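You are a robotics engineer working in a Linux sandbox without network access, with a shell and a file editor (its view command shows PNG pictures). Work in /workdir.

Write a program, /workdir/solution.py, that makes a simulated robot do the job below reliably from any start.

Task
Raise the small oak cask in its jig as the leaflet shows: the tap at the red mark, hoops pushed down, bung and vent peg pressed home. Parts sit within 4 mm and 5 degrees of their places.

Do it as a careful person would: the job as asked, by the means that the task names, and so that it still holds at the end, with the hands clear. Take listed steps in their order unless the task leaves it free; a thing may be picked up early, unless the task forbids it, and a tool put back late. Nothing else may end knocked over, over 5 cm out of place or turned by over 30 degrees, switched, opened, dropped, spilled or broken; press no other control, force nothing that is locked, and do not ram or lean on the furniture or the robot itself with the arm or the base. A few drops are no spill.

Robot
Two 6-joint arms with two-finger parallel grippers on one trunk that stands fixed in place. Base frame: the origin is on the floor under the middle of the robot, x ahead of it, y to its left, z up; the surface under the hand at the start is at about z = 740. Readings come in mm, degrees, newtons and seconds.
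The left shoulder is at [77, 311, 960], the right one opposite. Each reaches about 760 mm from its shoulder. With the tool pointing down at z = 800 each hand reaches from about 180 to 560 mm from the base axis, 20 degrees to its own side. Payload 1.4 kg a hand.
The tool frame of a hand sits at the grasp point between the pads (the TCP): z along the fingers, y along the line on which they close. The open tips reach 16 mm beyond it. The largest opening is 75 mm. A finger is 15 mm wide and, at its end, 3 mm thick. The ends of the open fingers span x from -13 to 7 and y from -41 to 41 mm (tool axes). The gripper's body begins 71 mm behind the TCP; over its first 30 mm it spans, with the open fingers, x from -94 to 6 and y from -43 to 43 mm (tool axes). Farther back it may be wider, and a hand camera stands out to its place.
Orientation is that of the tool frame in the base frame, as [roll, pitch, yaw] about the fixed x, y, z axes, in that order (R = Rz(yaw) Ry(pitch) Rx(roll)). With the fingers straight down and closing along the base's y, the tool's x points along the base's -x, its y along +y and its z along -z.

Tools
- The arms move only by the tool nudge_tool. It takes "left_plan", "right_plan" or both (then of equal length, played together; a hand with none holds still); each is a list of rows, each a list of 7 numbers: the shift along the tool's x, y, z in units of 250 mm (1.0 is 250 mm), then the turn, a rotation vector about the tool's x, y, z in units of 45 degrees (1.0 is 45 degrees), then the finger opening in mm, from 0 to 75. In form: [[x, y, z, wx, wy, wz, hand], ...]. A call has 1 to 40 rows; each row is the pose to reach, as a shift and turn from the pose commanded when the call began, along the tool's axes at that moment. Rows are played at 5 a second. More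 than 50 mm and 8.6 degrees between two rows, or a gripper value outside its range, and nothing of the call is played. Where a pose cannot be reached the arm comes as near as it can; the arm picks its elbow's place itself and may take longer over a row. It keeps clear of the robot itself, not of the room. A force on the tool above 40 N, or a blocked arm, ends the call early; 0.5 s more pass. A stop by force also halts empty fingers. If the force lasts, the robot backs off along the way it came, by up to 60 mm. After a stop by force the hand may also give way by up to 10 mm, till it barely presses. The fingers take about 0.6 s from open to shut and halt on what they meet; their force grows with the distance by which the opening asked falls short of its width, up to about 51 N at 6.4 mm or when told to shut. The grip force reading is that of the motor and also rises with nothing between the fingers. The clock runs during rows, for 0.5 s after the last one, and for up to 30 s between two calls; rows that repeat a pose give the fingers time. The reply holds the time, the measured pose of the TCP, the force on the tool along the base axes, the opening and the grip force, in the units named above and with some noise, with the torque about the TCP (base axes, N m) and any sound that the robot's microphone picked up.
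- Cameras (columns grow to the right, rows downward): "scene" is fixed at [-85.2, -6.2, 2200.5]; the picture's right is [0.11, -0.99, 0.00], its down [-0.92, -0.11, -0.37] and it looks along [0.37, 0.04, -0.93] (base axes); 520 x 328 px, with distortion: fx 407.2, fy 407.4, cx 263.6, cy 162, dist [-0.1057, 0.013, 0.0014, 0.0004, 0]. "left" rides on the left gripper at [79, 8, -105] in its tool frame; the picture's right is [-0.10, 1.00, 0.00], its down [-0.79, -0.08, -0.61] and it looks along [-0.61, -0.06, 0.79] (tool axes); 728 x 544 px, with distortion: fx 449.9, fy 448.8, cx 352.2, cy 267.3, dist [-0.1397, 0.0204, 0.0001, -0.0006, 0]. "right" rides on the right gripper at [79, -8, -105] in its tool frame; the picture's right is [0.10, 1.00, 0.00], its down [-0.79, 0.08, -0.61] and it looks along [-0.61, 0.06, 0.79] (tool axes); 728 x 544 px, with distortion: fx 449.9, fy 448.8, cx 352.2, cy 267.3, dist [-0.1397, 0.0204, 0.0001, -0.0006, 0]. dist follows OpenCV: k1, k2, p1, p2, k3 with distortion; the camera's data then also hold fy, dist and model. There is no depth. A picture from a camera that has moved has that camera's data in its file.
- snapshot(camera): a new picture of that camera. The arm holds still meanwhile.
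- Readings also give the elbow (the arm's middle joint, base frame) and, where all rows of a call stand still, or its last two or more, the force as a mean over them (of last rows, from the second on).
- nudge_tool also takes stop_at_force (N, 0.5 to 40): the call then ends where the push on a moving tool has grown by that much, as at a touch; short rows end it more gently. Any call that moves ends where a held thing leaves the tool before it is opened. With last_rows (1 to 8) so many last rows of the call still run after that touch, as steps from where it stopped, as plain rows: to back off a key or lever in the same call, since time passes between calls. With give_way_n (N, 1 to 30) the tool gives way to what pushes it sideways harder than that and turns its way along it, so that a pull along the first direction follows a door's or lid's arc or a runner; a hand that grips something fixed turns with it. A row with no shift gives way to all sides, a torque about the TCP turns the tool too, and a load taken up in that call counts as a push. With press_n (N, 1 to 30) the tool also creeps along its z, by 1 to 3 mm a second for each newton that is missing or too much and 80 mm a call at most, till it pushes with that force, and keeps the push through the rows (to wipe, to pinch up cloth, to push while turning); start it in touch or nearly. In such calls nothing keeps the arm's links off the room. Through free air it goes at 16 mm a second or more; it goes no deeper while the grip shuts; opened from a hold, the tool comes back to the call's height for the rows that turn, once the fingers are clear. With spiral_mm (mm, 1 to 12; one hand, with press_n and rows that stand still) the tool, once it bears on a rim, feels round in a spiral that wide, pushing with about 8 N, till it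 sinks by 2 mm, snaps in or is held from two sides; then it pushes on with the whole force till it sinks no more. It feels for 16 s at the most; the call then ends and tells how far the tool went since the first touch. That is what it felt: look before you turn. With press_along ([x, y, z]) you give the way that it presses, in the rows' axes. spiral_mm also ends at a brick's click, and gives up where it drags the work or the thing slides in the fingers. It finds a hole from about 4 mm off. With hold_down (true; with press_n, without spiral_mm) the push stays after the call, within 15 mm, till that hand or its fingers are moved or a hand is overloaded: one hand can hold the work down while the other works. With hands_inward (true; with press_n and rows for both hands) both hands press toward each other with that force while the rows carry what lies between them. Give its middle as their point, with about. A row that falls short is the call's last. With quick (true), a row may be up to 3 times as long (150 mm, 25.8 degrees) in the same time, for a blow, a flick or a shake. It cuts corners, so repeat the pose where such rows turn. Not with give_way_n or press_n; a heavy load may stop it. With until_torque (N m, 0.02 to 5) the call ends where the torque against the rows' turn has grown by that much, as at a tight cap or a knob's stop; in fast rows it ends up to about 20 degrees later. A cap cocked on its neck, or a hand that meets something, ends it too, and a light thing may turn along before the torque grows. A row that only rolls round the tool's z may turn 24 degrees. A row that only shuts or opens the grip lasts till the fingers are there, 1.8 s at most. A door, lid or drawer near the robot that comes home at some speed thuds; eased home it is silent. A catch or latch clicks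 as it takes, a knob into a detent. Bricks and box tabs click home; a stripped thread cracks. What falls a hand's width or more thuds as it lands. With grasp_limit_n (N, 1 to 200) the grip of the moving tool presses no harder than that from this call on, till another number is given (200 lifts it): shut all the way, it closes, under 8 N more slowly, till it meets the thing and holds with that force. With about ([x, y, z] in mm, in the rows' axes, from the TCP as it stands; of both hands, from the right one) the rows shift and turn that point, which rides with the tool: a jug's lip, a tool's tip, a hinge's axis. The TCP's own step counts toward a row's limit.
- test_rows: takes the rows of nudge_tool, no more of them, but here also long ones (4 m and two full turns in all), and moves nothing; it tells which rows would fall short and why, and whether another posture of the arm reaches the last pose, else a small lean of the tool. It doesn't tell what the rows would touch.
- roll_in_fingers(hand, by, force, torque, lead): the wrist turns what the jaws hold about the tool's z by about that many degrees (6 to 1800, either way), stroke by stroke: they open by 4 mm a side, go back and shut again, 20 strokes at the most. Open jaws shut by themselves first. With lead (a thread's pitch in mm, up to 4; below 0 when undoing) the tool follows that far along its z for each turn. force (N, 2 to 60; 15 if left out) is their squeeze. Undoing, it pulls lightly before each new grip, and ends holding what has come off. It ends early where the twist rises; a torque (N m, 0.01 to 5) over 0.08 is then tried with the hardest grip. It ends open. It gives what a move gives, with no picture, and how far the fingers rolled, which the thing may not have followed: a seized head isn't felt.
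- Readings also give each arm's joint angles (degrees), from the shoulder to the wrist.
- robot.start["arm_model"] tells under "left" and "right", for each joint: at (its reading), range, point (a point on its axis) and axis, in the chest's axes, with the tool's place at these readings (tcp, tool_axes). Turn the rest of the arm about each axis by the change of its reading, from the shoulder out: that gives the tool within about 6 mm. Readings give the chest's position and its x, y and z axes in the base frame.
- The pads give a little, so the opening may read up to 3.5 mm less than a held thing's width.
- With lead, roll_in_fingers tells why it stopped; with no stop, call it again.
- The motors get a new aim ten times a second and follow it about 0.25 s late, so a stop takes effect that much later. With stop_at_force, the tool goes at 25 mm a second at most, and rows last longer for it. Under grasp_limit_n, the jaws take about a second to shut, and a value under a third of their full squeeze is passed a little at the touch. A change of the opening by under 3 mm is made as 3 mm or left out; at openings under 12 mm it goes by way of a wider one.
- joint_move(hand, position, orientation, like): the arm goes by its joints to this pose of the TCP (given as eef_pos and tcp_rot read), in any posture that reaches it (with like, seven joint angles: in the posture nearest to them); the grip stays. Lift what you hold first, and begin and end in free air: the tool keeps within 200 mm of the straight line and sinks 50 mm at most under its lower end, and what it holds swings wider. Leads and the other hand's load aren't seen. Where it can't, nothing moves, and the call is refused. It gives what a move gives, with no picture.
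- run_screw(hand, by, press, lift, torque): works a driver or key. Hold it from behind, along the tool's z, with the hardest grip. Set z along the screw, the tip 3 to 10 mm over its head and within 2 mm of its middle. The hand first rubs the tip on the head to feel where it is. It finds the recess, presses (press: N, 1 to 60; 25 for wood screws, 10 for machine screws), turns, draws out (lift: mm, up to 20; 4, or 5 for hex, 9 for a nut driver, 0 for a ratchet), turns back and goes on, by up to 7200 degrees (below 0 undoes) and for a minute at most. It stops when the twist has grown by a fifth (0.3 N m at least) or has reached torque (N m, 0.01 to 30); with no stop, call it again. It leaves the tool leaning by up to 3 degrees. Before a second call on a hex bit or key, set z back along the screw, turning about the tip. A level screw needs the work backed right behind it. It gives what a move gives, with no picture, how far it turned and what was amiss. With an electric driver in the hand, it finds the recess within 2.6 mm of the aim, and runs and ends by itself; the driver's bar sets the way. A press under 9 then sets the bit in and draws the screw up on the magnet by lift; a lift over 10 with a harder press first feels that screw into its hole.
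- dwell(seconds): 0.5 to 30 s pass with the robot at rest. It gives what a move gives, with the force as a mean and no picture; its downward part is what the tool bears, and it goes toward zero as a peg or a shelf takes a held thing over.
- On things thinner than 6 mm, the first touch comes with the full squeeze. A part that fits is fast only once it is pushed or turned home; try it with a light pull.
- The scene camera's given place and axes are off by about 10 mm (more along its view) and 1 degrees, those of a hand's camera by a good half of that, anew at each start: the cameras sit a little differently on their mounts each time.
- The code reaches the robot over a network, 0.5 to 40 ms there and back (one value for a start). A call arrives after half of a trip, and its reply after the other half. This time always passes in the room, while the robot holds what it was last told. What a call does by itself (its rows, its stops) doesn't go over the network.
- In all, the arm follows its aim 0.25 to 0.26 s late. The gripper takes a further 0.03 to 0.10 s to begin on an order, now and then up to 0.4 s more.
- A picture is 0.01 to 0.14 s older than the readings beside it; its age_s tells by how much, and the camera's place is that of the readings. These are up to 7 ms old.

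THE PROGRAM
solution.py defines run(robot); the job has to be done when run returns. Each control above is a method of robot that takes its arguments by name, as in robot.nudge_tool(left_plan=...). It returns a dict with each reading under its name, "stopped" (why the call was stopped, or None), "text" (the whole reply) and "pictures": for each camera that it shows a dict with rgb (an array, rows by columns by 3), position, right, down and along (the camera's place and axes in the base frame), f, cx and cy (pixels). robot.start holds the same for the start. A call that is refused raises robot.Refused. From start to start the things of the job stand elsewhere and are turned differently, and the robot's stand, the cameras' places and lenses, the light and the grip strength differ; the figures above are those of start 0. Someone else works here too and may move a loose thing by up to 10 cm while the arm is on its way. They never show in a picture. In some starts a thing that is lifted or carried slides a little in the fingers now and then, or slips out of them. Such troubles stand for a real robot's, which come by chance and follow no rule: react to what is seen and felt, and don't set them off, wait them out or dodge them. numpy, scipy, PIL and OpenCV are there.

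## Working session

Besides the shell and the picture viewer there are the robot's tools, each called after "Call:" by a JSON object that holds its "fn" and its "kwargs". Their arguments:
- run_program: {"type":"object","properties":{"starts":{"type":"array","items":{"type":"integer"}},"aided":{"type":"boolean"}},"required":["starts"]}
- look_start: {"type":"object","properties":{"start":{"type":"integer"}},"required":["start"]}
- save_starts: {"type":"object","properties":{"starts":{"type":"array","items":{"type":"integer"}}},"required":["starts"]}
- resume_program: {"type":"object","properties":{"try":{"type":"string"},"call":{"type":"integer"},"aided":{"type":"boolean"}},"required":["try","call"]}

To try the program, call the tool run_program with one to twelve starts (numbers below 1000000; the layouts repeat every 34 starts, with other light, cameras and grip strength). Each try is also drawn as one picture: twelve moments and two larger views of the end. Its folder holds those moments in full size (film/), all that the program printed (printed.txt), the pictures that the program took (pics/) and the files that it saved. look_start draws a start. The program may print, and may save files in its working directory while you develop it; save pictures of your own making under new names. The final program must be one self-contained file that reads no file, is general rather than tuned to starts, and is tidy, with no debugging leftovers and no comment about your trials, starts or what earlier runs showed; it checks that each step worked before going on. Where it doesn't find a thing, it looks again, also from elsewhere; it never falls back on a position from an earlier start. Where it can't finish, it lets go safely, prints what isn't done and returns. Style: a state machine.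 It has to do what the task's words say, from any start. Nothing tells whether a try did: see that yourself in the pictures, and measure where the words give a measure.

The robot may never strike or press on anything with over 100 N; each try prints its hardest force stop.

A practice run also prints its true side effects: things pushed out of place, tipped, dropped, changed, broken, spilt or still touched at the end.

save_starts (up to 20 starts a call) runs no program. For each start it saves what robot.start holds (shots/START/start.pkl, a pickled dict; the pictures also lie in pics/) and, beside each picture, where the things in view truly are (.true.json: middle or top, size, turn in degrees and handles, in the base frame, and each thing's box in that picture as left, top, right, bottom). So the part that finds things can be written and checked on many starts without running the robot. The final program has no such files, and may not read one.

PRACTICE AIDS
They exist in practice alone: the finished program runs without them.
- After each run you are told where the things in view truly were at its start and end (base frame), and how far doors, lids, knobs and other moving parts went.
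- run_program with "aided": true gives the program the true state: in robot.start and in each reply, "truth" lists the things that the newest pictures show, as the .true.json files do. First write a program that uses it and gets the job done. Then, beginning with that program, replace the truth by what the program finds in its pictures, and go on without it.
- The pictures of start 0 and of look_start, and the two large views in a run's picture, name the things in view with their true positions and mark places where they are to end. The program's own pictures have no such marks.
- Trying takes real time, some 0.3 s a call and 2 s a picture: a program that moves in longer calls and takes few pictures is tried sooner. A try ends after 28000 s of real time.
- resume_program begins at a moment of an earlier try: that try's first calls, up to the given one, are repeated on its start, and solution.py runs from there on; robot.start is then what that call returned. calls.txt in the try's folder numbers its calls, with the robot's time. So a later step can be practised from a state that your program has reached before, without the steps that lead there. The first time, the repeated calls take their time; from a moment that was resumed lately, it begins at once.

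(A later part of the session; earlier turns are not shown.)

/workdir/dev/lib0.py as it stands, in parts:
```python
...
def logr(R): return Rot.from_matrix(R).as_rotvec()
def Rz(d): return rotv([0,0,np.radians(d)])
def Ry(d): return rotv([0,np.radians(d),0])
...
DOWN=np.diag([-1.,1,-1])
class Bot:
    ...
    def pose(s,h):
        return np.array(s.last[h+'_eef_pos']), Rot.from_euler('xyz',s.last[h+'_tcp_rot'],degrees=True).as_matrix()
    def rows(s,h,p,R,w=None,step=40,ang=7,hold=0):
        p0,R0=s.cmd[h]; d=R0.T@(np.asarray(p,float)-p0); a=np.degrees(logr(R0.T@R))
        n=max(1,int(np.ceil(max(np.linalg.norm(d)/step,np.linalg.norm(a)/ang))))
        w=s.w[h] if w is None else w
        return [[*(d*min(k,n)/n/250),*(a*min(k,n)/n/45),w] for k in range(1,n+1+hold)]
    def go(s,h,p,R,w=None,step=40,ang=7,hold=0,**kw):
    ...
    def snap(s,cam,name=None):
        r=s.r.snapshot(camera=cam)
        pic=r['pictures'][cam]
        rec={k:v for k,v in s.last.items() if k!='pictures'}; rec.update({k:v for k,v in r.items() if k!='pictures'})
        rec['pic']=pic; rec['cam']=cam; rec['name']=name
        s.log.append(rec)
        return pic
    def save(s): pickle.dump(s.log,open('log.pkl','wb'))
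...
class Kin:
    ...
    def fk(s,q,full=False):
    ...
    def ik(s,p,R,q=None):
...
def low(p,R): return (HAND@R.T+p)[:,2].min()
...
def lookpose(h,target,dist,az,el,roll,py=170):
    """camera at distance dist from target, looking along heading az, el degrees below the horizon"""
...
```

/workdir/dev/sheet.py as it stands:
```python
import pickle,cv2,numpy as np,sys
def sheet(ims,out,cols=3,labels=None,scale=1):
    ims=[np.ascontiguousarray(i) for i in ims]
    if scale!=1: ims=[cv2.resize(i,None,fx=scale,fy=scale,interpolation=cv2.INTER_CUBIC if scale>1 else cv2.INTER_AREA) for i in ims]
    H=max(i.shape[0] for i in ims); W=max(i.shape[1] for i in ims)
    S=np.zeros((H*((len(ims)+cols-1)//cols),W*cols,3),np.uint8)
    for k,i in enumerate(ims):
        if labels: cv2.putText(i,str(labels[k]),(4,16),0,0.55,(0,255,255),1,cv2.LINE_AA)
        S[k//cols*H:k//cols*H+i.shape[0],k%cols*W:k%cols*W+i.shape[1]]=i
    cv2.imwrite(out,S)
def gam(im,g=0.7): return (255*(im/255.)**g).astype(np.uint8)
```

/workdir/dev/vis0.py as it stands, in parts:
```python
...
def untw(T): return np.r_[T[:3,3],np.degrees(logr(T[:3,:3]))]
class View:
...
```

View /workdir/pics/a.png

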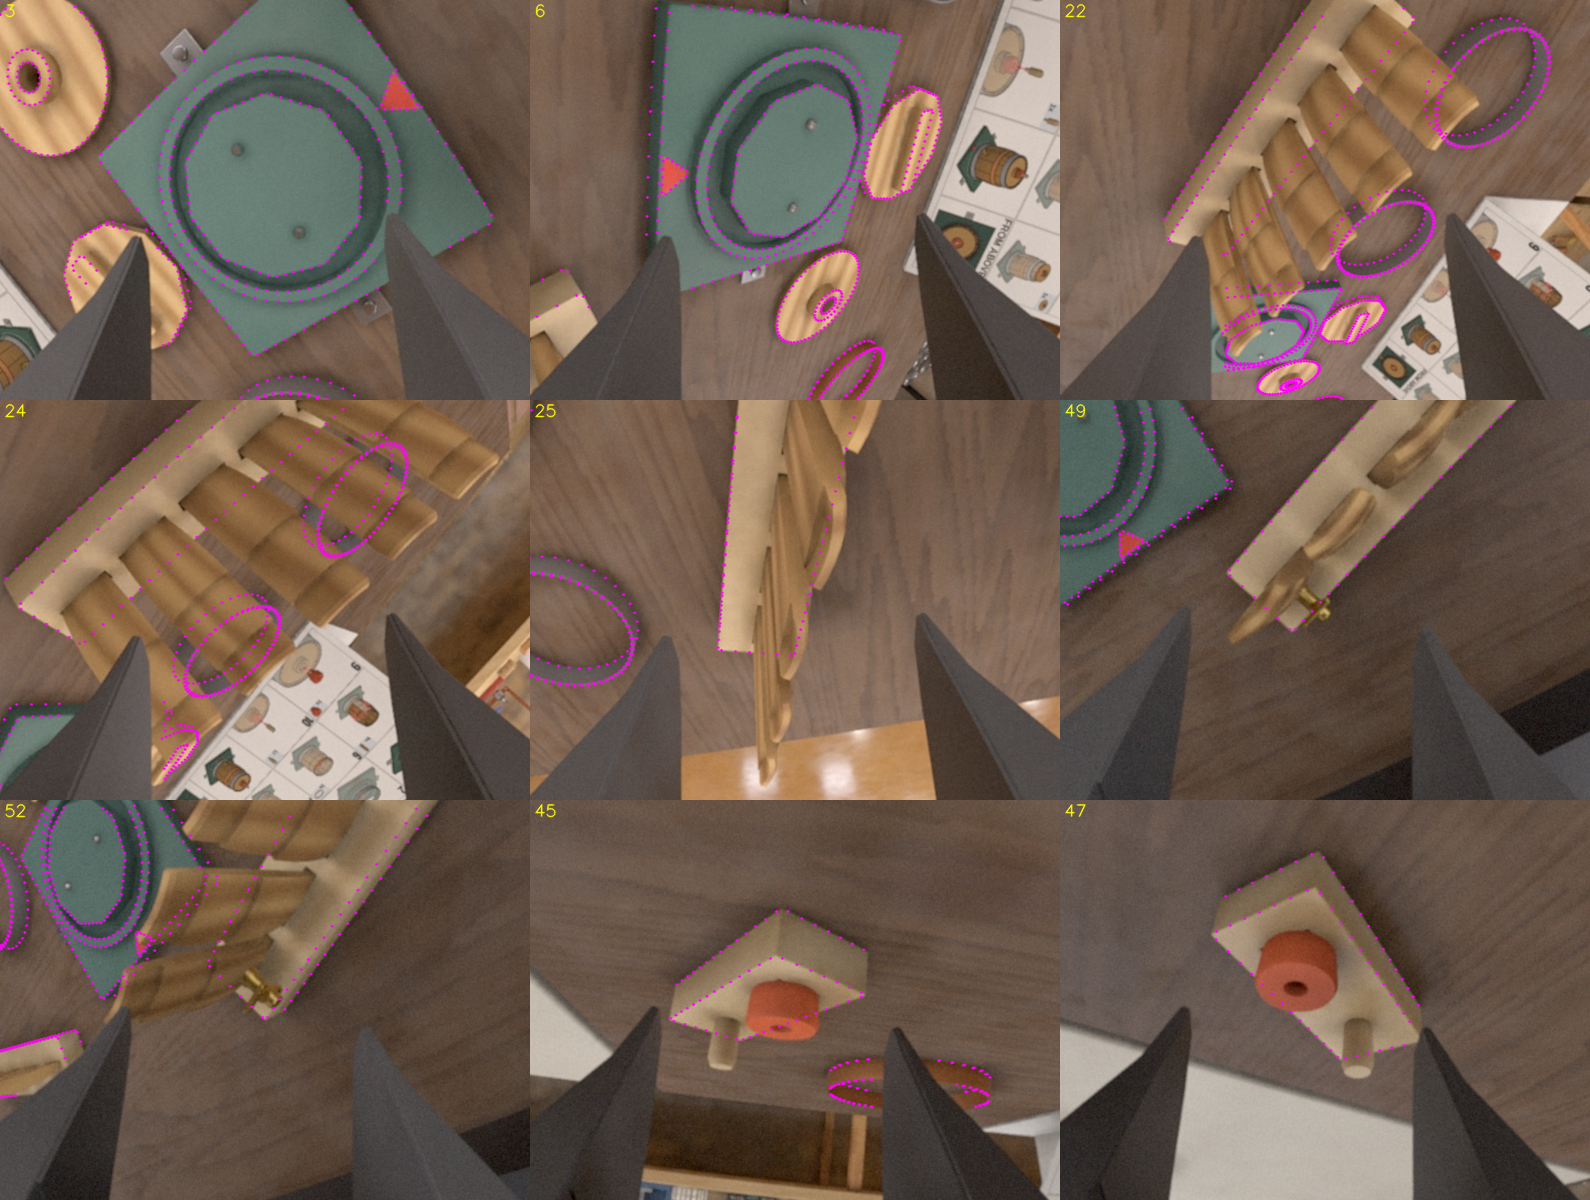

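```bash
cd /workdir; cat > dev/errm.py <<'EOF'
import sys; sys.path.insert(0,'dev')
from shapes0 import *
from scipy.optimize import least_squares
np.set_printoptions(precision=2,suppress=True,linewidth=200)
L=pickle.load(open('runs/006_start0/log.pkl','rb'))[:55]
TC,C,XO,G=pickle.load(open('dev/tc2.pkl','rb'))
s=pickle.load(open('shots/0/start.pkl','rb'))
def mount(h):
    sg=1 if h=='left' else -1
    M=np.c_[[-0.0975*sg,0.9952,0],[-0.7873,-0.0771*sg,-0.6122],[-0.6093,-0.0597*sg,0.7907]]
    return H(Rot.from_matrix(M).as_matrix(),[79.2,7.8*sg,-105])
def grav(K,q):
    p,R,A,P=K.fk(q,True)
    # point masses (kg): upper arm, elbow, forearm, wrist, hand
    pts=[((P[1]+P[2])/2,1.4,1),((P[2]+P[3])/2,1.0,2),((P[3]+P[4])/2,0.47,3),(P[4],0.4,4),(p+R@[-35,0,-100],0.75,5)]
    t=np.zeros(6)
    for x,m,k in pts:
        for j in range(k+1): t[j]+=A[j]@np.cross(x-P[j],[0,0,-9.81*m])/1000
    return t
for h in ('left','right'):
    K=Kin(s,h); idx=[i for i,r in enumerate(L) if r['cam']==h]
    Q=[np.radians(L[i][h+'_joint angles'])[K.IDX] for i in idx]
    Tr=[View(L[i]['pic']).T@inv(mount(h)) for i in idx]
    Q=[K.ik(T[:3,3],T[:3,:3],q)[0] for T,q in zip(Tr,Q)]
    TAU=np.array([grav(K,q) for q in Q])
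    W=[np.linalg.cholesky(np.linalg.inv(C[i]+np.diag([.2,.2,.2,.03,.03,.03])**2)).T for i in idx]
    def model(x,k,use):
        dq=x[:6]+use[0]*x[12:18]*TAU[k]+use[1]*x[18:24]*np.tanh(TAU[k]/0.1)
        p,R=K.fk(Q[k]+np.radians(dq))
        B=H(None,K.pt[0]); 
        return B@tw(x[24:30]*use[2])@inv(B)@H(R,p)@mount(h)@tw(x[6:12])
    for use in ((0,0,0),(1,0,0),(1,1,0),(1,1,1)):
        f=lambda x:np.concatenate([W[k]@untw(inv(TC[i])@model(x,k,use)) for k,i in enumerate(idx)]+[x/3])
        r=least_squares(f,np.zeros(30),loss='soft_l1')
        E=np.array([untw(inv(TC[i])@model(r.x,k,use)) for k,i in enumerate(idx)])
        print(h,use,'cost',r.cost.round(1),'medabs',np.median(np.abs(E),0),'\n  ',r.x.reshape(5,6).tolist().__repr__() if 0 else r.x.reshape(5,6))
    for k,i in enumerate(idx): print(i,E[k],np.sqrt(np.diag(C[i])),np.degrees(Q[k]).round(),TAU[k].round(1))
EOF
python3 dev/errm.py
```

```text
left (0, 0, 0) cost 342.1 medabs [0.96 1.2  0.6  0.19 0.12 0.13] 
   [[-0.12 -0.    0.68 -0.73 -0.36  1.04]
 [-1.12 -1.92  1.49 -0.38 -0.66  1.16]
 [ 0.    0.    0.    0.    0.    0.  ]
 [ 0.    0.    0.    0.    0.    0.  ]
 [ 0.    0.    0.    0.    0.    0.  ]]
left (1, 0, 0) cost 281.9 medabs [0.91 1.27 0.76 0.19 0.12 0.14] 
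   [[-0.14 -0.75  1.67 -0.67 -0.4   1.12]
 [-1.22 -2.56  2.6  -0.44 -0.72  1.28]
 [-0.    0.05 -0.17  0.32 -0.42  2.72]
 [ 0.    0.    0.    0.    0.    0.  ]
 [ 0.    0.    0.    0.    0.    0.  ]]
left (1, 1, 0) cost 280.2 medabs [0.89 1.21 0.77 0.19 0.1  0.13] 
   [[-0.14 -0.4   0.81  0.2  -0.4   1.12]
 [-1.21 -2.69  2.78 -0.43 -0.72  1.27]
 [ 0.    0.05 -0.16  0.38 -0.95 -0.17]
 [ 0.   -0.4   0.81 -0.88  0.13  0.33]
 [ 0.    0.    0.    0.    0.    0.  ]]
left (1, 1, 1) cost 167.8 medabs [0.51 0.65 0.27 0.06 0.06 0.11] 
   [[-0.08  0.27  0.17 -2.99 -0.55  1.13]
 [-1.21 -3.62  4.62 -0.28 -0.72  1.24]
 [-0.    0.03 -0.04  0.43 -0.22  0.22]
 [ 0.    0.27  0.17  2.47  0.21  0.3 ]
 [-2.13  0.69  0.2  -0.06 -1.03  0.08]]
1 [ 0.27 -0.34  0.19 -0.03  0.01  0.02] [0.38 0.39 0.33 0.06 0.06 0.04] [ 48.  44.  68.  69. 124.  19.] [ 0.  11.3  5.4  0.2 -0.3  0. ]
2 [-0.57 -1.27  0.09 -0.   -0.06 -0.15] [0.3  0.45 0.31 0.07 0.04 0.05] [ 31.   5. 137.  -2. 106. -97.] [ 0.   6.   5.3  1.1 -0.1  0. ]
3 [ 0.1  -0.22  0.53 -0.06 -0.01 -0.07] [0.49 0.48 0.27 0.08 0.08 0.04] [13. 36. 80. 57. 69. 70.] [ 0.  10.6  5.5  0.4  0.2 -0. ]
4 [-0.07 -0.23 -0.28 -0.06  0.04  0.06] [0.27 0.37 0.24 0.06 0.04 0.05] [ 31.  27. 105.  27. 104. -87.] [ 0.   9.2  5.4  0.7 -0.2  0. ]
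5 [ 0.2  -0.43 -0.1   0.05  0.03 -0.06] [0.3  0.25 0.24 0.03 0.05 0.04] [ 33.  32.  93.  37. 104. -23.] [ 0.  10.   5.5  0.6 -0.1  0. ]
6 [ 0.74 -0.54  0.21 -0.13 -0.07  0.02] [0.34 0.37 0.34 0.04 0.05 0.04] [ 47.   8. 125.  21. 120. -33.] [ 0.   6.6  5.4  0.8 -0.2  0. ]
7 [ 0.14 -0.34  0.26 -0.11 -0.01  0.02] [0.31 0.4  0.3  0.07 0.04 0.04] [ 7. 33. 89. 47. 64. 30.] [ 0.  10.1  5.5  0.5  0.2 -0. ]
8 [ 0.63 -0.11 -0.04 -0.13 -0.04  0.17] [0.41 0.47 0.19 0.1  0.08 0.05] [  36.   34.   94.   40.  105. -110.] [ 0.  10.2  5.3  0.6 -0.2  0. ]
9 [-0.93 -1.38 -0.27 -0.18  0.13 -0.16] [0.31 0.39 0.25 0.06 0.05 0.04] [ 24.  34.  77.  59.  84. -99.] [ 0.  10.6  5.7  0.5 -0.   0. ]
10 [ 1.   -0.46  0.6  -0.06  0.17 -0.05] [0.33 0.38 0.25 0.07 0.05 0.03] [27. 49. 56. 70. 95. 41.] [ 0.  12.   5.6  0.3 -0.   0. ]
11 [ 0.09  1.1  -0.26 -0.05  0.   -0.11] [0.3  0.28 0.2  0.06 0.06 0.04] [17. 43. 86. 39. 82. 70.] [ 0.  11.1  5.3  0.5  0.1 -0. ]
12 [ 0.46  0.65  0.21  0.08 -0.02 -0.1 ] [0.33 0.31 0.2  0.07 0.07 0.05] [14. 53. 66. 56. 78. 70.] [ 0.  12.3  5.4  0.3  0.2 -0. ]
13 [-1.13 -0.89 -1.19 -0.05 -0.12  0.25] [0.3  0.32 0.21 0.07 0.06 0.04] [14. 44. 85. 40. 74. 52.] [ 0.  11.2  5.2  0.5  0.2 -0. ]
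14 [-0.92 -0.43 -0.21 -0.08 -0.1   0.21] [0.33 0.3  0.22 0.06 0.06 0.05] [26. 59. 47. 66. 91. -5.] [ 0.  13.   5.6  0.4 -0.   0. ]
15 [-0.02 -1.19 -1.59  0.11  0.09 -0.08] [0.38 0.33 0.23 0.07 0.09 0.06] [ 28.  68.  40.  54. 106. -76.] [ 0.  13.9  5.9  0.7 -0.2  0. ]
16 [ 0.35  0.14 -0.69 -0.11 -0.08  0.02] [0.3  0.4  0.26 0.1  0.07 0.07] [ 5. 64. 49. 47. 55. 30.] [ 0.  13.6  5.8  0.7  0.3 -0. ]
17 [-1.67 -1.56 -0.55 -0.1  -0.05  0.32] [0.28 0.26 0.21 0.07 0.05 0.04] [15. 68. 35. 58. 78. 21.] [ 0.  13.8  5.9  0.7  0.1 -0. ]
18 [-0.58  1.23  0.08  0.04 -0.02  0.16] [0.27 0.3  0.25 0.05 0.06 0.05] [ 34.  55.  66.  31. 114. -58.] [ 0.  12.9  5.9  0.9 -0.2  0. ]
19 [-0.33  0.02  0.18 -0.02  0.14 -0.05] [0.43 0.47 0.19 0.1  0.1  0.06] [ -8.  63.  49.  66.  77. 107.] [ 0.  13.2  5.5  0.3  0.2  0. ]
20 [ 0.96 -1.63 -1.72  0.1  -0.13  0.2 ] [0.52 0.54 0.21 0.11 0.11 0.07] [ -5.  58.  52.  65.  76. 108.] [ 0.  12.9  5.6  0.4  0.2 -0. ]
21 [ 0.51  1.3   0.44  0.03 -0.18  0.23] [0.76 0.62 0.25 0.12 0.16 0.06] [ 16.  55.  55.  61. 109. -82.] [ 0.  12.7  5.6  0.4 -0.2  0. ]
22 [-0.53  1.05  0.15  0.16  0.08 -0.15] [0.65 0.56 0.54 0.05 0.06 0.05] [ -38.    0.  103.   63.   72. -103.] [0.  5.9 5.9 0.6 0.1 0. ]
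23 [-1.45  1.56  1.    0.11  0.06  0.16] [0.7  0.66 0.47 0.07 0.07 0.04] [-12.   5.  93.  72.  98. -60.] [ 0.   6.4  5.7  0.5 -0.1  0. ]
24 [-0.25  0.92  0.99  0.05  0.01 -0.02] [0.76 0.73 0.54 0.09 0.08 0.05] [ -6. -32. 149.  22.  99. -52.] [ 0.   1.7  6.2  1.1 -0.1  0. ]
25 [-0.38 -1.7  -0.25 -0.04  0.05 -0.01] [0.97 1.16 0.64 0.17 0.15 0.14] [-11.  22.  86.  71. 101.  73.] [ 0.   8.7  5.5  0.3 -0.   0. ]
26 [-0.7   0.17 -0.41  0.04  0.08 -0.15] [1.45 2.02 1.26 0.3  0.21 0.13] [-22.   7.  93.  71.  84.  84.] [ 0.   6.8  5.7  0.5  0.1 -0. ]
27 [ 0.49  0.58  2.79  0.17 -0.12 -0.14] [2.44 1.95 2.27 0.2  0.3  0.14] [-43. -10. 102.  69.  89.  -3.] [0.  4.4 5.8 0.7 0.  0. ]
right (0, 0, 0) cost 692.0 medabs [1.56 1.71 2.11 0.34 0.26 0.25] 
   [[-0.17  1.49 -2.2   2.51  0.08 -1.93]
 [-0.09  0.12 -4.14 -0.32  0.98 -1.03]
 [ 0.    0.    0.    0.    0.    0.  ]
 [ 0.    0.    0.    0.    0.    0.  ]
 [ 0.    0.    0.    0.    0.    0.  ]]
right (1, 0, 0) cost 651.8 medabs [1.8  1.51 2.06 0.32 0.29 0.21] 
   [[-0.11  2.04 -4.13  2.53  0.17 -1.73]
 [ 0.02 -0.28 -4.52 -0.3   1.06 -1.09]
 [-0.   -0.05  0.35 -0.18  0.71  2.24]
 [ 0.    0.    0.    0.    0.    0.  ]
 [ 0.    0.    0.    0.    0.    0.  ]]
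right (1, 1, 0) cost 636.9 medabs [1.68 1.57 1.97 0.3  0.32 0.17] 
   [[-0.11  1.04 -1.71  1.86  0.2  -1.81]
 [-0.05  0.2  -5.06 -0.27  1.01 -1.02]
 [ 0.   -0.05  0.25 -0.46  1.59 -0.22]
 [-0.    1.03 -1.71  0.72 -0.19  0.1 ]
 [ 0.    0.    0.    0.    0.    0.  ]]
right (1, 1, 1) cost 206.0 medabs [0.93 1.   0.96 0.11 0.19 0.12] 
   [[-0.12  0.36  0.14  0.81 -0.39 -2.05]
 [-0.17 -0.63 -3.67 -0.34  0.77 -0.98]
 [ 0.    0.03 -0.02  0.42 -0.55 -0.28]
 [-0.    0.36  0.14  0.51  0.32  0.48]
 [ 5.86  3.04 -0.19 -0.   -1.19 -0.12]]
0 [ 5.24 -1.48 -4.68 -0.02 -0.54  0.21] [2.24 3.21 3.7  0.32 0.29 0.22] [-44. -10. 102.  69.  89.  -3.] [0.  4.3 5.8 0.7 0.  0. ]
28 [-1.79  0.42  1.88 -0.04  0.14 -0.  ] [0.29 0.32 0.29 0.05 0.05 0.03] [ 27.  64.  30.  74.  63. -95.] [ 0.  13.4  5.7  0.5  0.2  0. ]
29 [-0.51  0.21  0.1   0.03 -0.03  0.03] [0.28 0.38 0.22 0.08 0.05 0.04] [28. 61. 56. 45. 63. 74.] [ 0.  13.3  5.8  0.7  0.3 -0. ]
30 [ 0.25 -1.47 -0.44 -0.12  0.02  0.31] [0.24 0.25 0.29 0.04 0.05 0.04] [ 27.  42.  90.  17.  58. -89.] [ 0.  11.4  5.6  1.   0.2  0. ]
31 [-0.92  0.75  1.49  0.1   0.17 -0.01] [0.31 0.31 0.28 0.05 0.05 0.04] [ 33.  62.  32.  73.  72. -84.] [ 0.  13.3  5.7  0.6  0.1  0. ]
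32 [-0.54  1.12 -0.18  0.13  0.03 -0.15] [0.4  0.59 0.19 0.14 0.08 0.05] [  51.   61.   48.   58.  107. -103.] [ 0.  13.3  5.8  0.6 -0.2  0. ]
33 [-0.4   0.35  0.77  0.01 -0.06  0.07] [0.43 0.53 0.26 0.09 0.07 0.04] [31. 50. 54. 59. 73. 84.] [ 0.  12.5  5.9  0.6  0.2 -0. ]
34 [-0.59 -0.63 -0.56 -0.04  0.12 -0.01] [0.49 0.52 0.27 0.08 0.07 0.04] [37. 44. 60. 59. 82. 96.] [ 0.  11.9  5.9  0.7  0.1 -0. ]
35 [ 0.62  1.15 -0.03  0.06 -0.07 -0.15] [0.35 0.58 0.22 0.12 0.06 0.05] [ 53.  52.  64.  46. 108. -87.] [ 0.  12.6  5.8  0.7 -0.2  0. ]
36 [ 1.47 -2.37 -0.71 -0.14 -0.32  0.22] [0.49 0.71 0.36 0.15 0.1  0.08] [ 35.  50.  74.  35. 112. -57.] [ 0.  12.2  5.6  0.7 -0.2  0. ]
37 [ 2.04 -2.92 -0.36 -0.46 -0.16  0.01] [0.35 0.53 0.23 0.13 0.07 0.05] [  32.   58.   58.   52.  101. -107.] [ 0.  13.   5.7  0.6 -0.1  0. ]
38 [ 0.41 -2.1  -1.24 -0.19  0.35  0.11] [0.44 0.35 0.25 0.08 0.11 0.08] [ 22.  70.  33.  62. 100.  62.] [ 0.  13.9  5.8  0.6 -0.  -0. ]
39 [-0.94  0.48  0.48 -0.07  0.31  0.14] [0.47 0.43 0.33 0.08 0.11 0.06] [13. 43. 91. 18. 77. 75.] [ 0.  11.3  5.4  0.9  0.1 -0. ]
40 [-3.76  3.7   1.72  0.72  0.73 -0.35] [3.36 1.71 0.72 0.39 0.79 0.29] [  8.  48.  80.  19. 104.  77.] [ 0.  12.2  5.8  1.  -0.  -0. ]
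41 [ 0.75 -0.03 -2.62  0.4  -0.03  0.09] [0.56 0.67 0.41 0.13 0.11 0.09] [  5.  64.  43.  49.  90. -96.] [ 0.  13.8  6.1  0.8 -0.1  0. ]
42 [-8.73 -1.42  1.54 -0.41  2.85 -1.12] [4.04 3.26 0.77 0.88 1.55 2.1 ] [-1. 71. 30. 57. 90. 98.] [ 0.  14.2  6.   0.8  0.1 -0. ]
43 [-2.75 -3.44 -1.19 -0.57  0.35  0.54] [2.28 1.87 1.06 0.55 0.62 0.34] [-27.  39. 101.  27.  70.  98.] [ 0.  10.3  4.8  0.6  0.2 -0. ]
44 [ 3.15 -3.49 -2.97 -0.13 -0.83  0.22] [1.2  1.19 1.07 0.28 0.31 0.2 ] [-19.  54.  63.  58.  86.  48.] [ 0.  12.4  5.4  0.3  0.1 -0. ]
45 [ 3.76  0.88 -0.46  0.17 -0.72  0.02] [1.56 0.68 1.27 0.11 0.25 0.09] [-16.  24. 127. -11.  83. -11.] [0.  8.1 4.6 1.1 0.  0. ]
46 [-3.3   1.24  1.25  0.69 -0.22  0.62] [4.39 2.27 1.06 0.65 1.17 0.46] [-24.  57.  58.  69.  82.  92.] [ 0.  12.5  5.3  0.1  0.1  0. ]
47 [ 1.42 -0.56 -2.46  0.2  -0.27  0.49] [1.18 1.32 1.15 0.37 0.33 0.24] [ -8.  42.  87.  38. 111.  59.] [ 0.  11.   5.3  0.5 -0.1 -0. ]
48 [-0.03 -1.49  0.7  -0.    0.09 -0.02] [0.62 0.87 0.56 0.11 0.08 0.05] [35. 30. 75. 82. 71. 57.] [ 0.   9.6  5.3  0.   0.2 -0. ]
49 [-0.92 -0.39  0.03 -0.01  0.21 -0.17] [0.96 0.87 0.99 0.15 0.16 0.07] [ 63.  16.  96.  64. 108. -77.] [ 0.   7.9  5.6  0.4 -0.2  0. ]
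50 [ 0.13  0.06  1.81  0.05 -0.23 -0.04] [0.55 0.54 0.44 0.05 0.06 0.06] [ 61.  22.  82.  77. 107. 109.] [ 0.   8.6  5.5  0.2 -0.1 -0. ]
51 [ 0.7   0.29  0.42 -0.04 -0.12 -0.11] [0.54 0.7  0.65 0.08 0.08 0.06] [ 66.  18.  94.  63. 109. -28.] [ 0.   8.2  5.5  0.3 -0.2  0. ]
52 [-1.12 -0.27  0.64  0.05 -0.03  0.02] [0.42 0.62 0.76 0.09 0.05 0.07] [ 69. -16. 140.  27. 114. -64.] [ 0.   3.4  5.8  0.9 -0.2  0. ]
53 [-0.24  0.07  1.14 -0.07  0.06  0.24] [0.67 0.81 0.6  0.1  0.09 0.06] [35. 17. 91. 69. 75. 77.] [ 0.   8.1  5.5  0.3  0.2 -0. ]
54 [ 6.01 -2.61 -5.16 -0.3  -0.59  0.01] [2.23 3.19 3.66 0.32 0.29 0.21] [-44. -10. 102.  69.  89.  -4.] [0.  4.2 5.8 0.7 0.  0. ]
```

```bash
cd /workdir; cat > dev/errm2.py <<'EOF'
exec(open('dev/errm.py').read().split("for h in ('left','right'):")[0])
for h in ('left','right'):
    K=Kin(s,h); idx=[i for i,r in enumerate(L) if r['cam']==h]
    Tr=[View(L[i]['pic']).T@inv(mount(h)) for i in idx]
    Te=[H(Rot.from_euler('xyz',L[i][h+'_tcp_rot'],degrees=True).as_matrix(),L[i][h+'_eef_pos']) for i in idx]
    D=np.array([a[:3,3]-b[:3,3] for a,b in zip(Tr,Te)]); print(h,'cam-eef in base',D.mean(0),D.std(0))
    Q0=[np.radians(L[i][h+'_joint angles'])[K.IDX] for i in idx]
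    D=np.array([K.fk(q)[0]-b[:3,3] for q,b in zip(Q0,Te)]); print(h,'fk-eef in base',D.mean(0),D.std(0))
    Q=[K.ik(T[:3,3],T[:3,:3],q)[0] for T,q in zip(Te,Q0)]
    TAU=np.array([grav(K,q) for q in Q])
    # direction of last motion
    SG=np.sign(np.diff(np.r_[[K.q0],Q],axis=0))
    W=[np.linalg.cholesky(np.linalg.inv(C[i]+np.diag([.2,.2,.2,.03,.03,.03])**2)).T for i in idx]
    def model(x,k,use):
        x=x.reshape(-1,6)*np.array(use)[:,None]
        dq=x[0]+x[2]*TAU[k]+x[3]*np.tanh(TAU[k]/0.05)+x[5]*SG[k]+x[7]*np.sin(Q[k])+x[8]*np.cos(Q[k])
        p,R=K.fk(Q[k]+np.radians(dq))
        B=H(None,K.pt[0]); 
        T=B@tw(x[4])@inv(B)@H(R,p)
        T=H(None,x[6][:3]*(p-[450,0,850])/300)@T
        return T@mount(h)@tw(x[1])
    for use in ((1,1,0,0,1,0,0,0,0),(1,1,1,0,1,0,0,0,0),(1,1,1,1,1,0,0,0,0),(1,1,1,0,1,1,0,0,0),(1,1,1,0,1,0,1,0,0),(1,1,1,0,1,0,0,1,1),(1,1,1,1,1,1,1,1,1)):
        f=lambda x:np.concatenate([W[k]@untw(inv(TC[i])@model(x,k,use)) for k,i in enumerate(idx)]+[x/4])
        r=least_squares(f,np.zeros(54),loss='soft_l1',max_nfev=25)
        E=np.array([untw(inv(TC[i])@model(r.x,k,use)) for k,i in enumerate(idx)])
        print(h,use,'cost',r.cost.round(1),'medabs',np.median(np.abs(E),0))
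        if sum(use) in (4,9):print(r.x.reshape(-1,6)[np.array(use)>0])
EOF
python3 dev/errm2.py
```

```text
left cam-eef in base [ 0.69 -0.06  0.21] [0.12 0.14 0.16]
left fk-eef in base [-0.01 -0.2  -0.11] [0.22 0.22 0.3 ]
left (1, 1, 0, 0, 1, 0, 0, 0, 0) cost 205.1 medabs [0.49 0.58 0.27 0.09 0.09 0.15]
left (1, 1, 1, 0, 1, 0, 0, 0, 0) cost 172.4 medabs [0.43 0.58 0.26 0.08 0.07 0.13]
[[-0.05  0.44  0.38 -0.46 -0.53  1.16]
 [-1.2  -3.82  4.95 -0.29 -0.71  1.19]
 [ 0.    0.04 -0.06  0.55  0.75  3.23]
 [-1.48  0.95 -0.32 -0.03 -1.1   0.05]]
left (1, 1, 1, 1, 1, 0, 0, 0, 0) cost 171.9 medabs [0.46 0.58 0.26 0.08 0.07 0.13]
left (1, 1, 1, 0, 1, 1, 0, 0, 0) cost 115.6 medabs [0.39 0.41 0.31 0.07 0.06 0.06]
left (1, 1, 1, 0, 1, 0, 1, 0, 0) cost 162.5 medabs [0.56 0.54 0.25 0.07 0.06 0.14]
left (1, 1, 1, 0, 1, 0, 0, 1, 1) cost 151.9 medabs [0.38 0.7  0.24 0.09 0.06 0.11]
left (1, 1, 1, 1, 1, 1, 1, 1, 1) cost 91.8 medabs [0.35 0.29 0.24 0.06 0.05 0.05]
[[-0.16  0.7   0.28 -1.13 -0.26  1.14]
 [-1.13 -3.23  4.67 -0.25 -0.69  1.1 ]
 [ 0.   -0.1  -0.07  0.78  0.64  0.61]
 [ 0.    0.7   0.28 -0.26  0.08  0.01]
 [-1.77  0.91  0.34 -0.01 -1.16 -0.39]
 [-0.12 -0.02  0.02  0.   -0.02 -0.06]
 [ 0.72  0.91 -0.93 -0.    0.    0.  ]
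 [ 0.03  1.29 -0.16  0.84 -0.31  0.02]
 [-0.34 -0.08 -0.23  0.15 -0.12  0.  ]]
right cam-eef in base [ 0.57 -1.83 -0.38] [0.18 0.16 0.17]
right fk-eef in base [-0.15 -0.14 -0.26] [0.28 0.3  0.38]
right (1, 1, 0, 0, 1, 0, 0, 0, 0) cost 273.7 medabs [1.6  1.27 1.08 0.2  0.29 0.13]
right (1, 1, 1, 0, 1, 0, 0, 0, 0) cost 223.1 medabs [1.11 0.81 0.97 0.09 0.16 0.14]
[[-0.15  0.74  0.09  1.13 -0.44 -2.06]
 [-0.17 -1.44 -2.83 -0.32  0.83 -1.03]
 [ 0.    0.03  0.01  0.59  1.04  4.81]
 [ 5.74  1.28  0.26  0.02 -1.27 -0.16]]
right (1, 1, 1, 1, 1, 0, 0, 0, 0) cost 229.7 medabs [0.94 1.39 0.88 0.11 0.22 0.14]
right (1, 1, 1, 0, 1, 1, 0, 0, 0) cost 171.2 medabs [1.07 0.63 0.56 0.09 0.11 0.08]
right (1, 1, 1, 0, 1, 0, 1, 0, 0) cost 222.3 medabs [1.09 0.87 0.93 0.1  0.16 0.14]
right (1, 1, 1, 0, 1, 0, 0, 1, 1) cost 187.6 medabs [0.72 0.81 1.07 0.1  0.15 0.08]
right (1, 1, 1, 1, 1, 1, 1, 1, 1) cost 142.9 medabs [0.59 0.87 0.84 0.07 0.1  0.07]
[[-0.3  -0.67  1.07 -0.27 -1.04 -2.08]
 [-0.26 -0.72 -3.26 -0.3   0.77 -1.04]
 [-0.    0.36 -0.44  0.98  0.6  -0.15]
 [-0.   -0.67  1.07  0.29  0.04 -0.12]
 [ 4.43  0.11  0.66  0.06 -1.25 -0.22]
 [-0.11  0.01 -0.01 -0.04 -0.06 -0.04]
 [-0.42 -0.86 -4.13 -0.   -0.    0.  ]
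 [ 0.06 -1.93 -0.35  1.37  0.64 -0.1 ]
 [ 0.25  0.39 -0.8   0.5   0.19 -0.03]]
```

```bash
cd /workdir; python3 - <<'EOF'
import sys; sys.path.insert(0,'dev')
from sheet import *
L=pickle.load(open('runs/006_start0/log.pkl','rb'))
def c(i,x,y,w=130,h=130): return cv2.resize(gam(L[i]['pic']['rgb'][y:y+h,x:x+w,::-1],0.6),(520,520),interpolation=cv2.INTER_CUBIC)
sheet([c(25,320,80),c(25,300,190),c(26,340,20),c(49,330,10),c(51,230,20),c(24,380,120),c(48,300,140),c(53,300,110),c(52,170,50)],'pics/a.png',3)
EOF
```

```text
(no output)
```

View /workdir/pics/a.png

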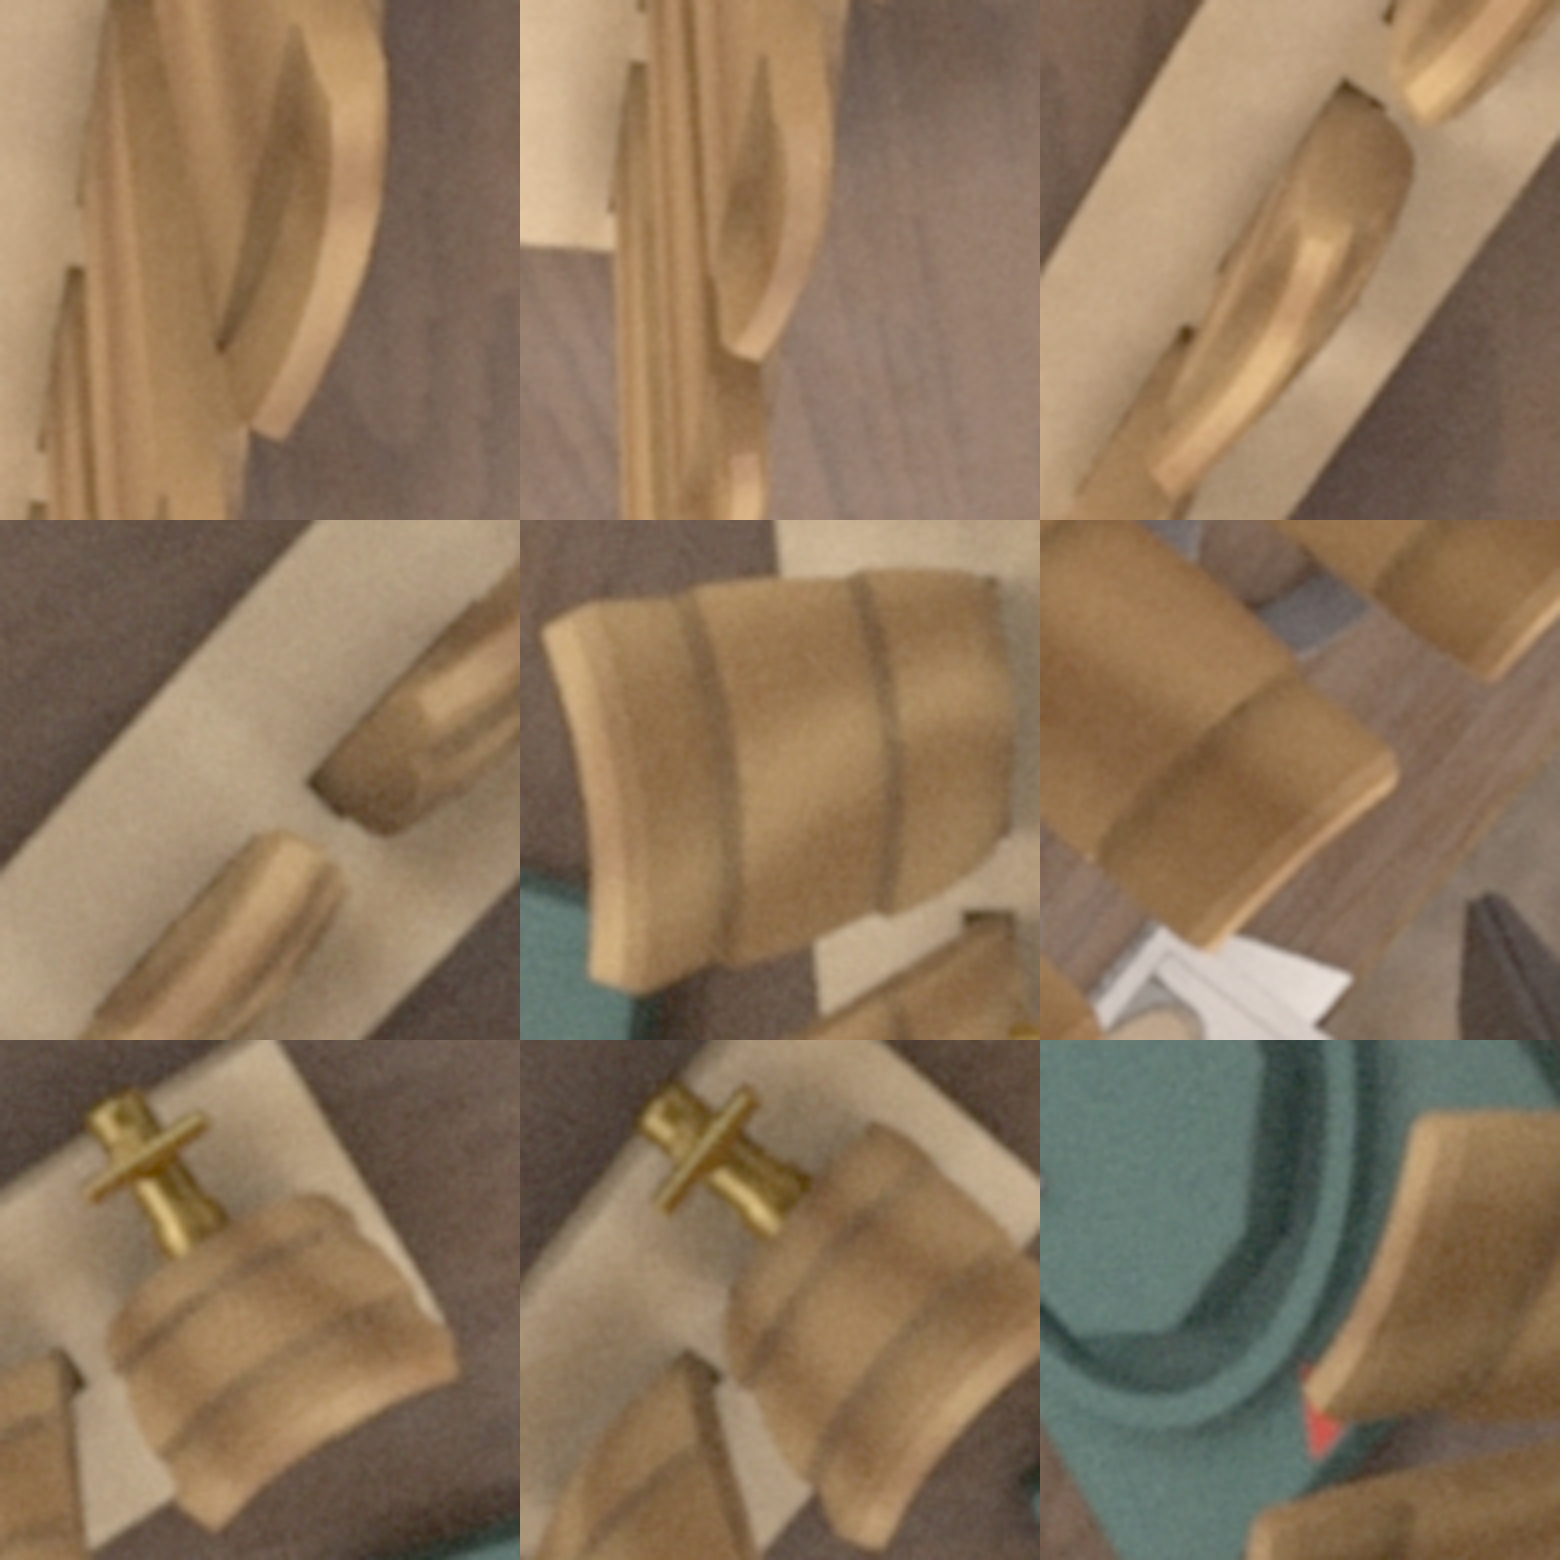

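```bash
cd /workdir; cat dev/lib0.py | sed 's/^        print(.go.,h.*$/        pass/' > solution.py; cat >> solution.py <<'EOF'
def run(robot):
    b=Bot(robot)
    K={h:Kin(robot.start,h) for h in ('left','right')}
    rng=np.random.default_rng(1)
    out=[]
    def qm(h):
        p,R=b.pose(h); return K[h].ik(p,R,np.radians(b.last[h+'_joint angles'])[K[h].IDX])[0]
    def play(h,qs,tag):
        p0,R0=b.cmd[h]; rows=[]
        for q in qs:
            p,R=K[h].fk(q); rows.append([float(x) for x in (*(R0.T@(p-p0)/250),*(np.degrees(logr(R0.T@R))/45),75)])
        b.last=robot.nudge_tool(**{h+'_plan':rows}); b.cmd[h]=(p,R)
        q1=qm(h); t=b.last['clock']; txt=b.last['text']
        b.last=robot.dwell(seconds=1.0)
        out.append((h,tag,qs[-1],q1,qm(h),t,b.last[h+'_wrist_force'],b.last[h+'_moment'],'short' in txt))
    for h,sg in (('left',1),('right',-1)):
        for p,R in ((np.array([330,330*sg,1000.]),Rz(0)@Ry(-20)@DOWN),(np.array([520,140*sg,960.]),Rz(-30*sg)@Ry(-35)@DOWN@Rz(30))):
            b.go(h,p,R); q0=K[h].ik(p,R)[0]; q=q0
            for k in range(14):
                qn=q0+np.radians(rng.uniform(-3,3,6))
                play(h,[q+(qn-q)*u for u in (1/3,2/3,1)],'rand'); q=qn
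            for d in list(np.arange(0,2.1,.25))+list(np.arange(1.75,-0.1,-.25)):
                qn=q0+np.radians(d); play(h,[(q+qn)/2,qn],'ramp'); q=qn
            for k in range(6):
                qn=q0+np.radians(rng.uniform(-2,2,6)); a=np.radians([1,1,1,2,2,2])
                play(h,[(q+qn)/2,qn]+[qn+a*x for x in (1,1,-.8,-.8,.6,.6,-.45,-.45,.3,.3,-.15,-.15,0)],'dither'); q=qn
        for w in (75,50,25,8,0):
            for az in (-30,-45,-60):
                p,R=np.array([330,480*sg,1000.]),Rz(-az*sg)@Ry(-30)@DOWN
                b.go(h,p,R,w,hold=3); b.snap(h,'finger%d'%w)
    pickle.dump(out,open('ctl.pkl','wb'))
    b.go('left',np.array([380,110,1010.]),Rz(-40)@Ry(-50)@DOWN,30)
    T=b.cmd['left']
    for az,el,roll in ((50,5,0),(60,30,0),(30,10,0),(90,15,0)):
        p,R=lookpose('right',T[0]+T[1]@[0,0,-50],340,az,el,roll,130)
        q,m=K['right'].ik(p,R); print(p,m)
        if m>2 and low(p,R)>920:
            b.go('right',p,R,75,hold=3); b.snap('right','hand')
    b.save()
EOF
```

```text
(no output)
```

Call:
{"fn": "run_program", "kwargs": {"starts": [0,4], "aided": true}}

```text
start 0: the program ran to its end; ended at 524 s after 369 calls; force stops 0; side effects: none; picture: runs/007_start0/film.png
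truly, at the start (base frame, mm): tap stave middle [304.0, -11.0, 821.0], turned -73.0 degrees; oak stave middle [332.0, -57.0, 821.0], turned -73.0 degrees; oak stave middle [347.0, -106.0, 821.0], turned -73.0 degrees; oak stave middle [361.0, -156.0, 821.0], turned -73.0 degrees; oak stave middle [376.0, -206.0, 821.0], turned -73.0 degrees; oak stave middle [452.0, 502.0, 821.0], turned -110.0 degrees; oak stave middle [434.0, 454.0, 821.0], turned -110.0 degrees; oak stave middle [417.0, 404.0, 821.0], turned -110.0 degrees; oak stave middle [398.0, 356.0, 821.0], turned -110.0 degrees; oak stave middle [379.0, 307.0, 821.0], turned -110.0 degrees; iron hoop middle [601.0, 271.0, 750.0], turned -75.0 degrees; iron hoop middle [625.0, 475.0, 750.0], turned -108.0 degrees; copper hoop middle [702.0, -276.0, 748.0], turned -114.0 degrees; cask bottom middle [641.0, 84.0, 751.0], turned -83.0 degrees; cask head middle [581.0, -72.0, 750.0], turned -94.0 degrees; rubber bung middle [505.0, -397.0, 761.0], turned -121.0 degrees
truly, at the end (base frame, mm): tap stave middle [304.0, -11.0, 821.0], turned -73.0 degrees; oak stave middle [332.0, -57.0, 821.0], turned -73.0 degrees; oak stave middle [347.0, -106.0, 821.0], turned -73.0 degrees; oak stave middle [361.0, -156.0, 821.0], turned -73.0 degrees; oak stave middle [376.0, -206.0, 821.0], turned -73.0 degrees; oak stave middle [452.0, 502.0, 821.0], turned -110.0 degrees; oak stave middle [434.0, 454.0, 821.0], turned -110.0 degrees; oak stave middle [417.0, 404.0, 821.0], turned -110.0 degrees; oak stave middle [398.0, 356.0, 821.0], turned -110.0 degrees; oak stave middle [379.0, 307.0, 821.0], turned -110.0 degrees; iron hoop middle [601.0, 271.0, 750.0], turned -75.0 degrees; iron hoop middle [625.0, 475.0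, 750.0], turned -108.0 degrees; copper hoop middle [702.0, -276.0, 748.0], turned -114.0 degrees; cask bottom middle [641.0, 84.0, 751.0], turned -83.0 degrees; cask head middle [581.0, -72.0, 750.0], turned -94.0 degrees; rubber bung middle [505.0, -397.0, 761.0], turned -121.0 degrees
[ 213.10543337  -23.58110185 1097.26336241] 52.92707847485517
[ 264.13400886   -7.88082078 1180.68234461] 7.691618671688281
[ 172.14435096   35.80661874 1115.32203712] 34.06924775601203
[ 346.97663952  -62.23004891 1132.82374763] 19.088817758679017

start 4: the program ran to its end; ended at 514 s after 369 calls; force stops 0; side effects: none; picture: runs/007_start4/film.png
truly, at the start (base frame, mm): tap stave middle [451.0, -51.0, 821.0], turned -94.0 degrees; oak stave middle [460.0, -104.0, 821.0], turned -94.0 degrees; oak stave middle [456.0, -156.0, 821.0], turned -94.0 degrees; oak stave middle [452.0, -208.0, 821.0], turned -94.0 degrees; oak stave middle [448.0, -260.0, 821.0], turned -94.0 degrees; oak stave middle [420.0, 509.0, 821.0], turned -93.0 degrees; oak stave middle [417.0, 457.0, 821.0], turned -93.0 degrees; oak stave middle [415.0, 405.0, 821.0], turned -93.0 degrees; oak stave middle [411.0, 353.0, 821.0], turned -93.0 degrees; oak stave middle [408.0, 301.0, 821.0], turned -93.0 degrees; iron hoop middle [668.0, 310.0, 750.0], turned -121.0 degrees; iron hoop middle [571.0, 543.0, 750.0], turned -109.0 degrees; copper hoop middle [648.0, -214.0, 748.0], turned -89.0 degrees; cask bottom middle [711.0, 91.0, 751.0], turned -86.0 degrees; cask head middle [578.0, -63.0, 750.0], turned -91.0 degrees; rubber bung middle [427.0, -378.0, 761.0], turned -98.0 degrees
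truly, at the end (base frame, mm): tap stave middle [451.0, -51.0, 821.0], turned -94.0 degrees; oak stave middle [460.0, -104.0, 821.0], turned -94.0 degrees; oak stave middle [456.0, -156.0, 821.0], turned -94.0 degrees; oak stave middle [452.0, -208.0, 821.0], turned -94.0 degrees; oak stave middle [448.0, -260.0, 821.0], turned -94.0 degrees; oak stave middle [420.0, 509.0, 821.0], turned -93.0 degrees; oak stave middle [417.0, 457.0, 821.0], turned -93.0 degrees; oak stave middle [415.0, 405.0, 821.0], turned -93.0 degrees; oak stave middle [411.0, 353.0, 821.0], turned -93.0 degrees; oak stave middle [408.0, 301.0, 821.0], turned -93.0 degrees; iron hoop middle [668.0, 310.0, 750.0], turned -121.0 degrees; iron hoop middle [571.0, 543.0, 750.0], turned -109.0 degrees; copper hoop middle [648.0, -214.0, 748.0], turned -89.0 degrees; cask bottom middle [711.0, 91.0, 751.0], turned -86.0 degrees; cask head middle [578.0, -63.0, 750.0], turned -91.0 degrees; stave holder middle [461.0, -156.0, 753.0], turned -94.0 degrees
[ 213.10543337  -23.58110185 1097.26336241] 52.900024536666606
[ 264.13400886   -7.88082078 1180.68234461] 7.722266967527553
[ 172.14435096   35.80661874 1115.32203712] 34.04407462134078
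[ 346.97663952  -62.23004891 1132.82374763] 19.09346067745067
```

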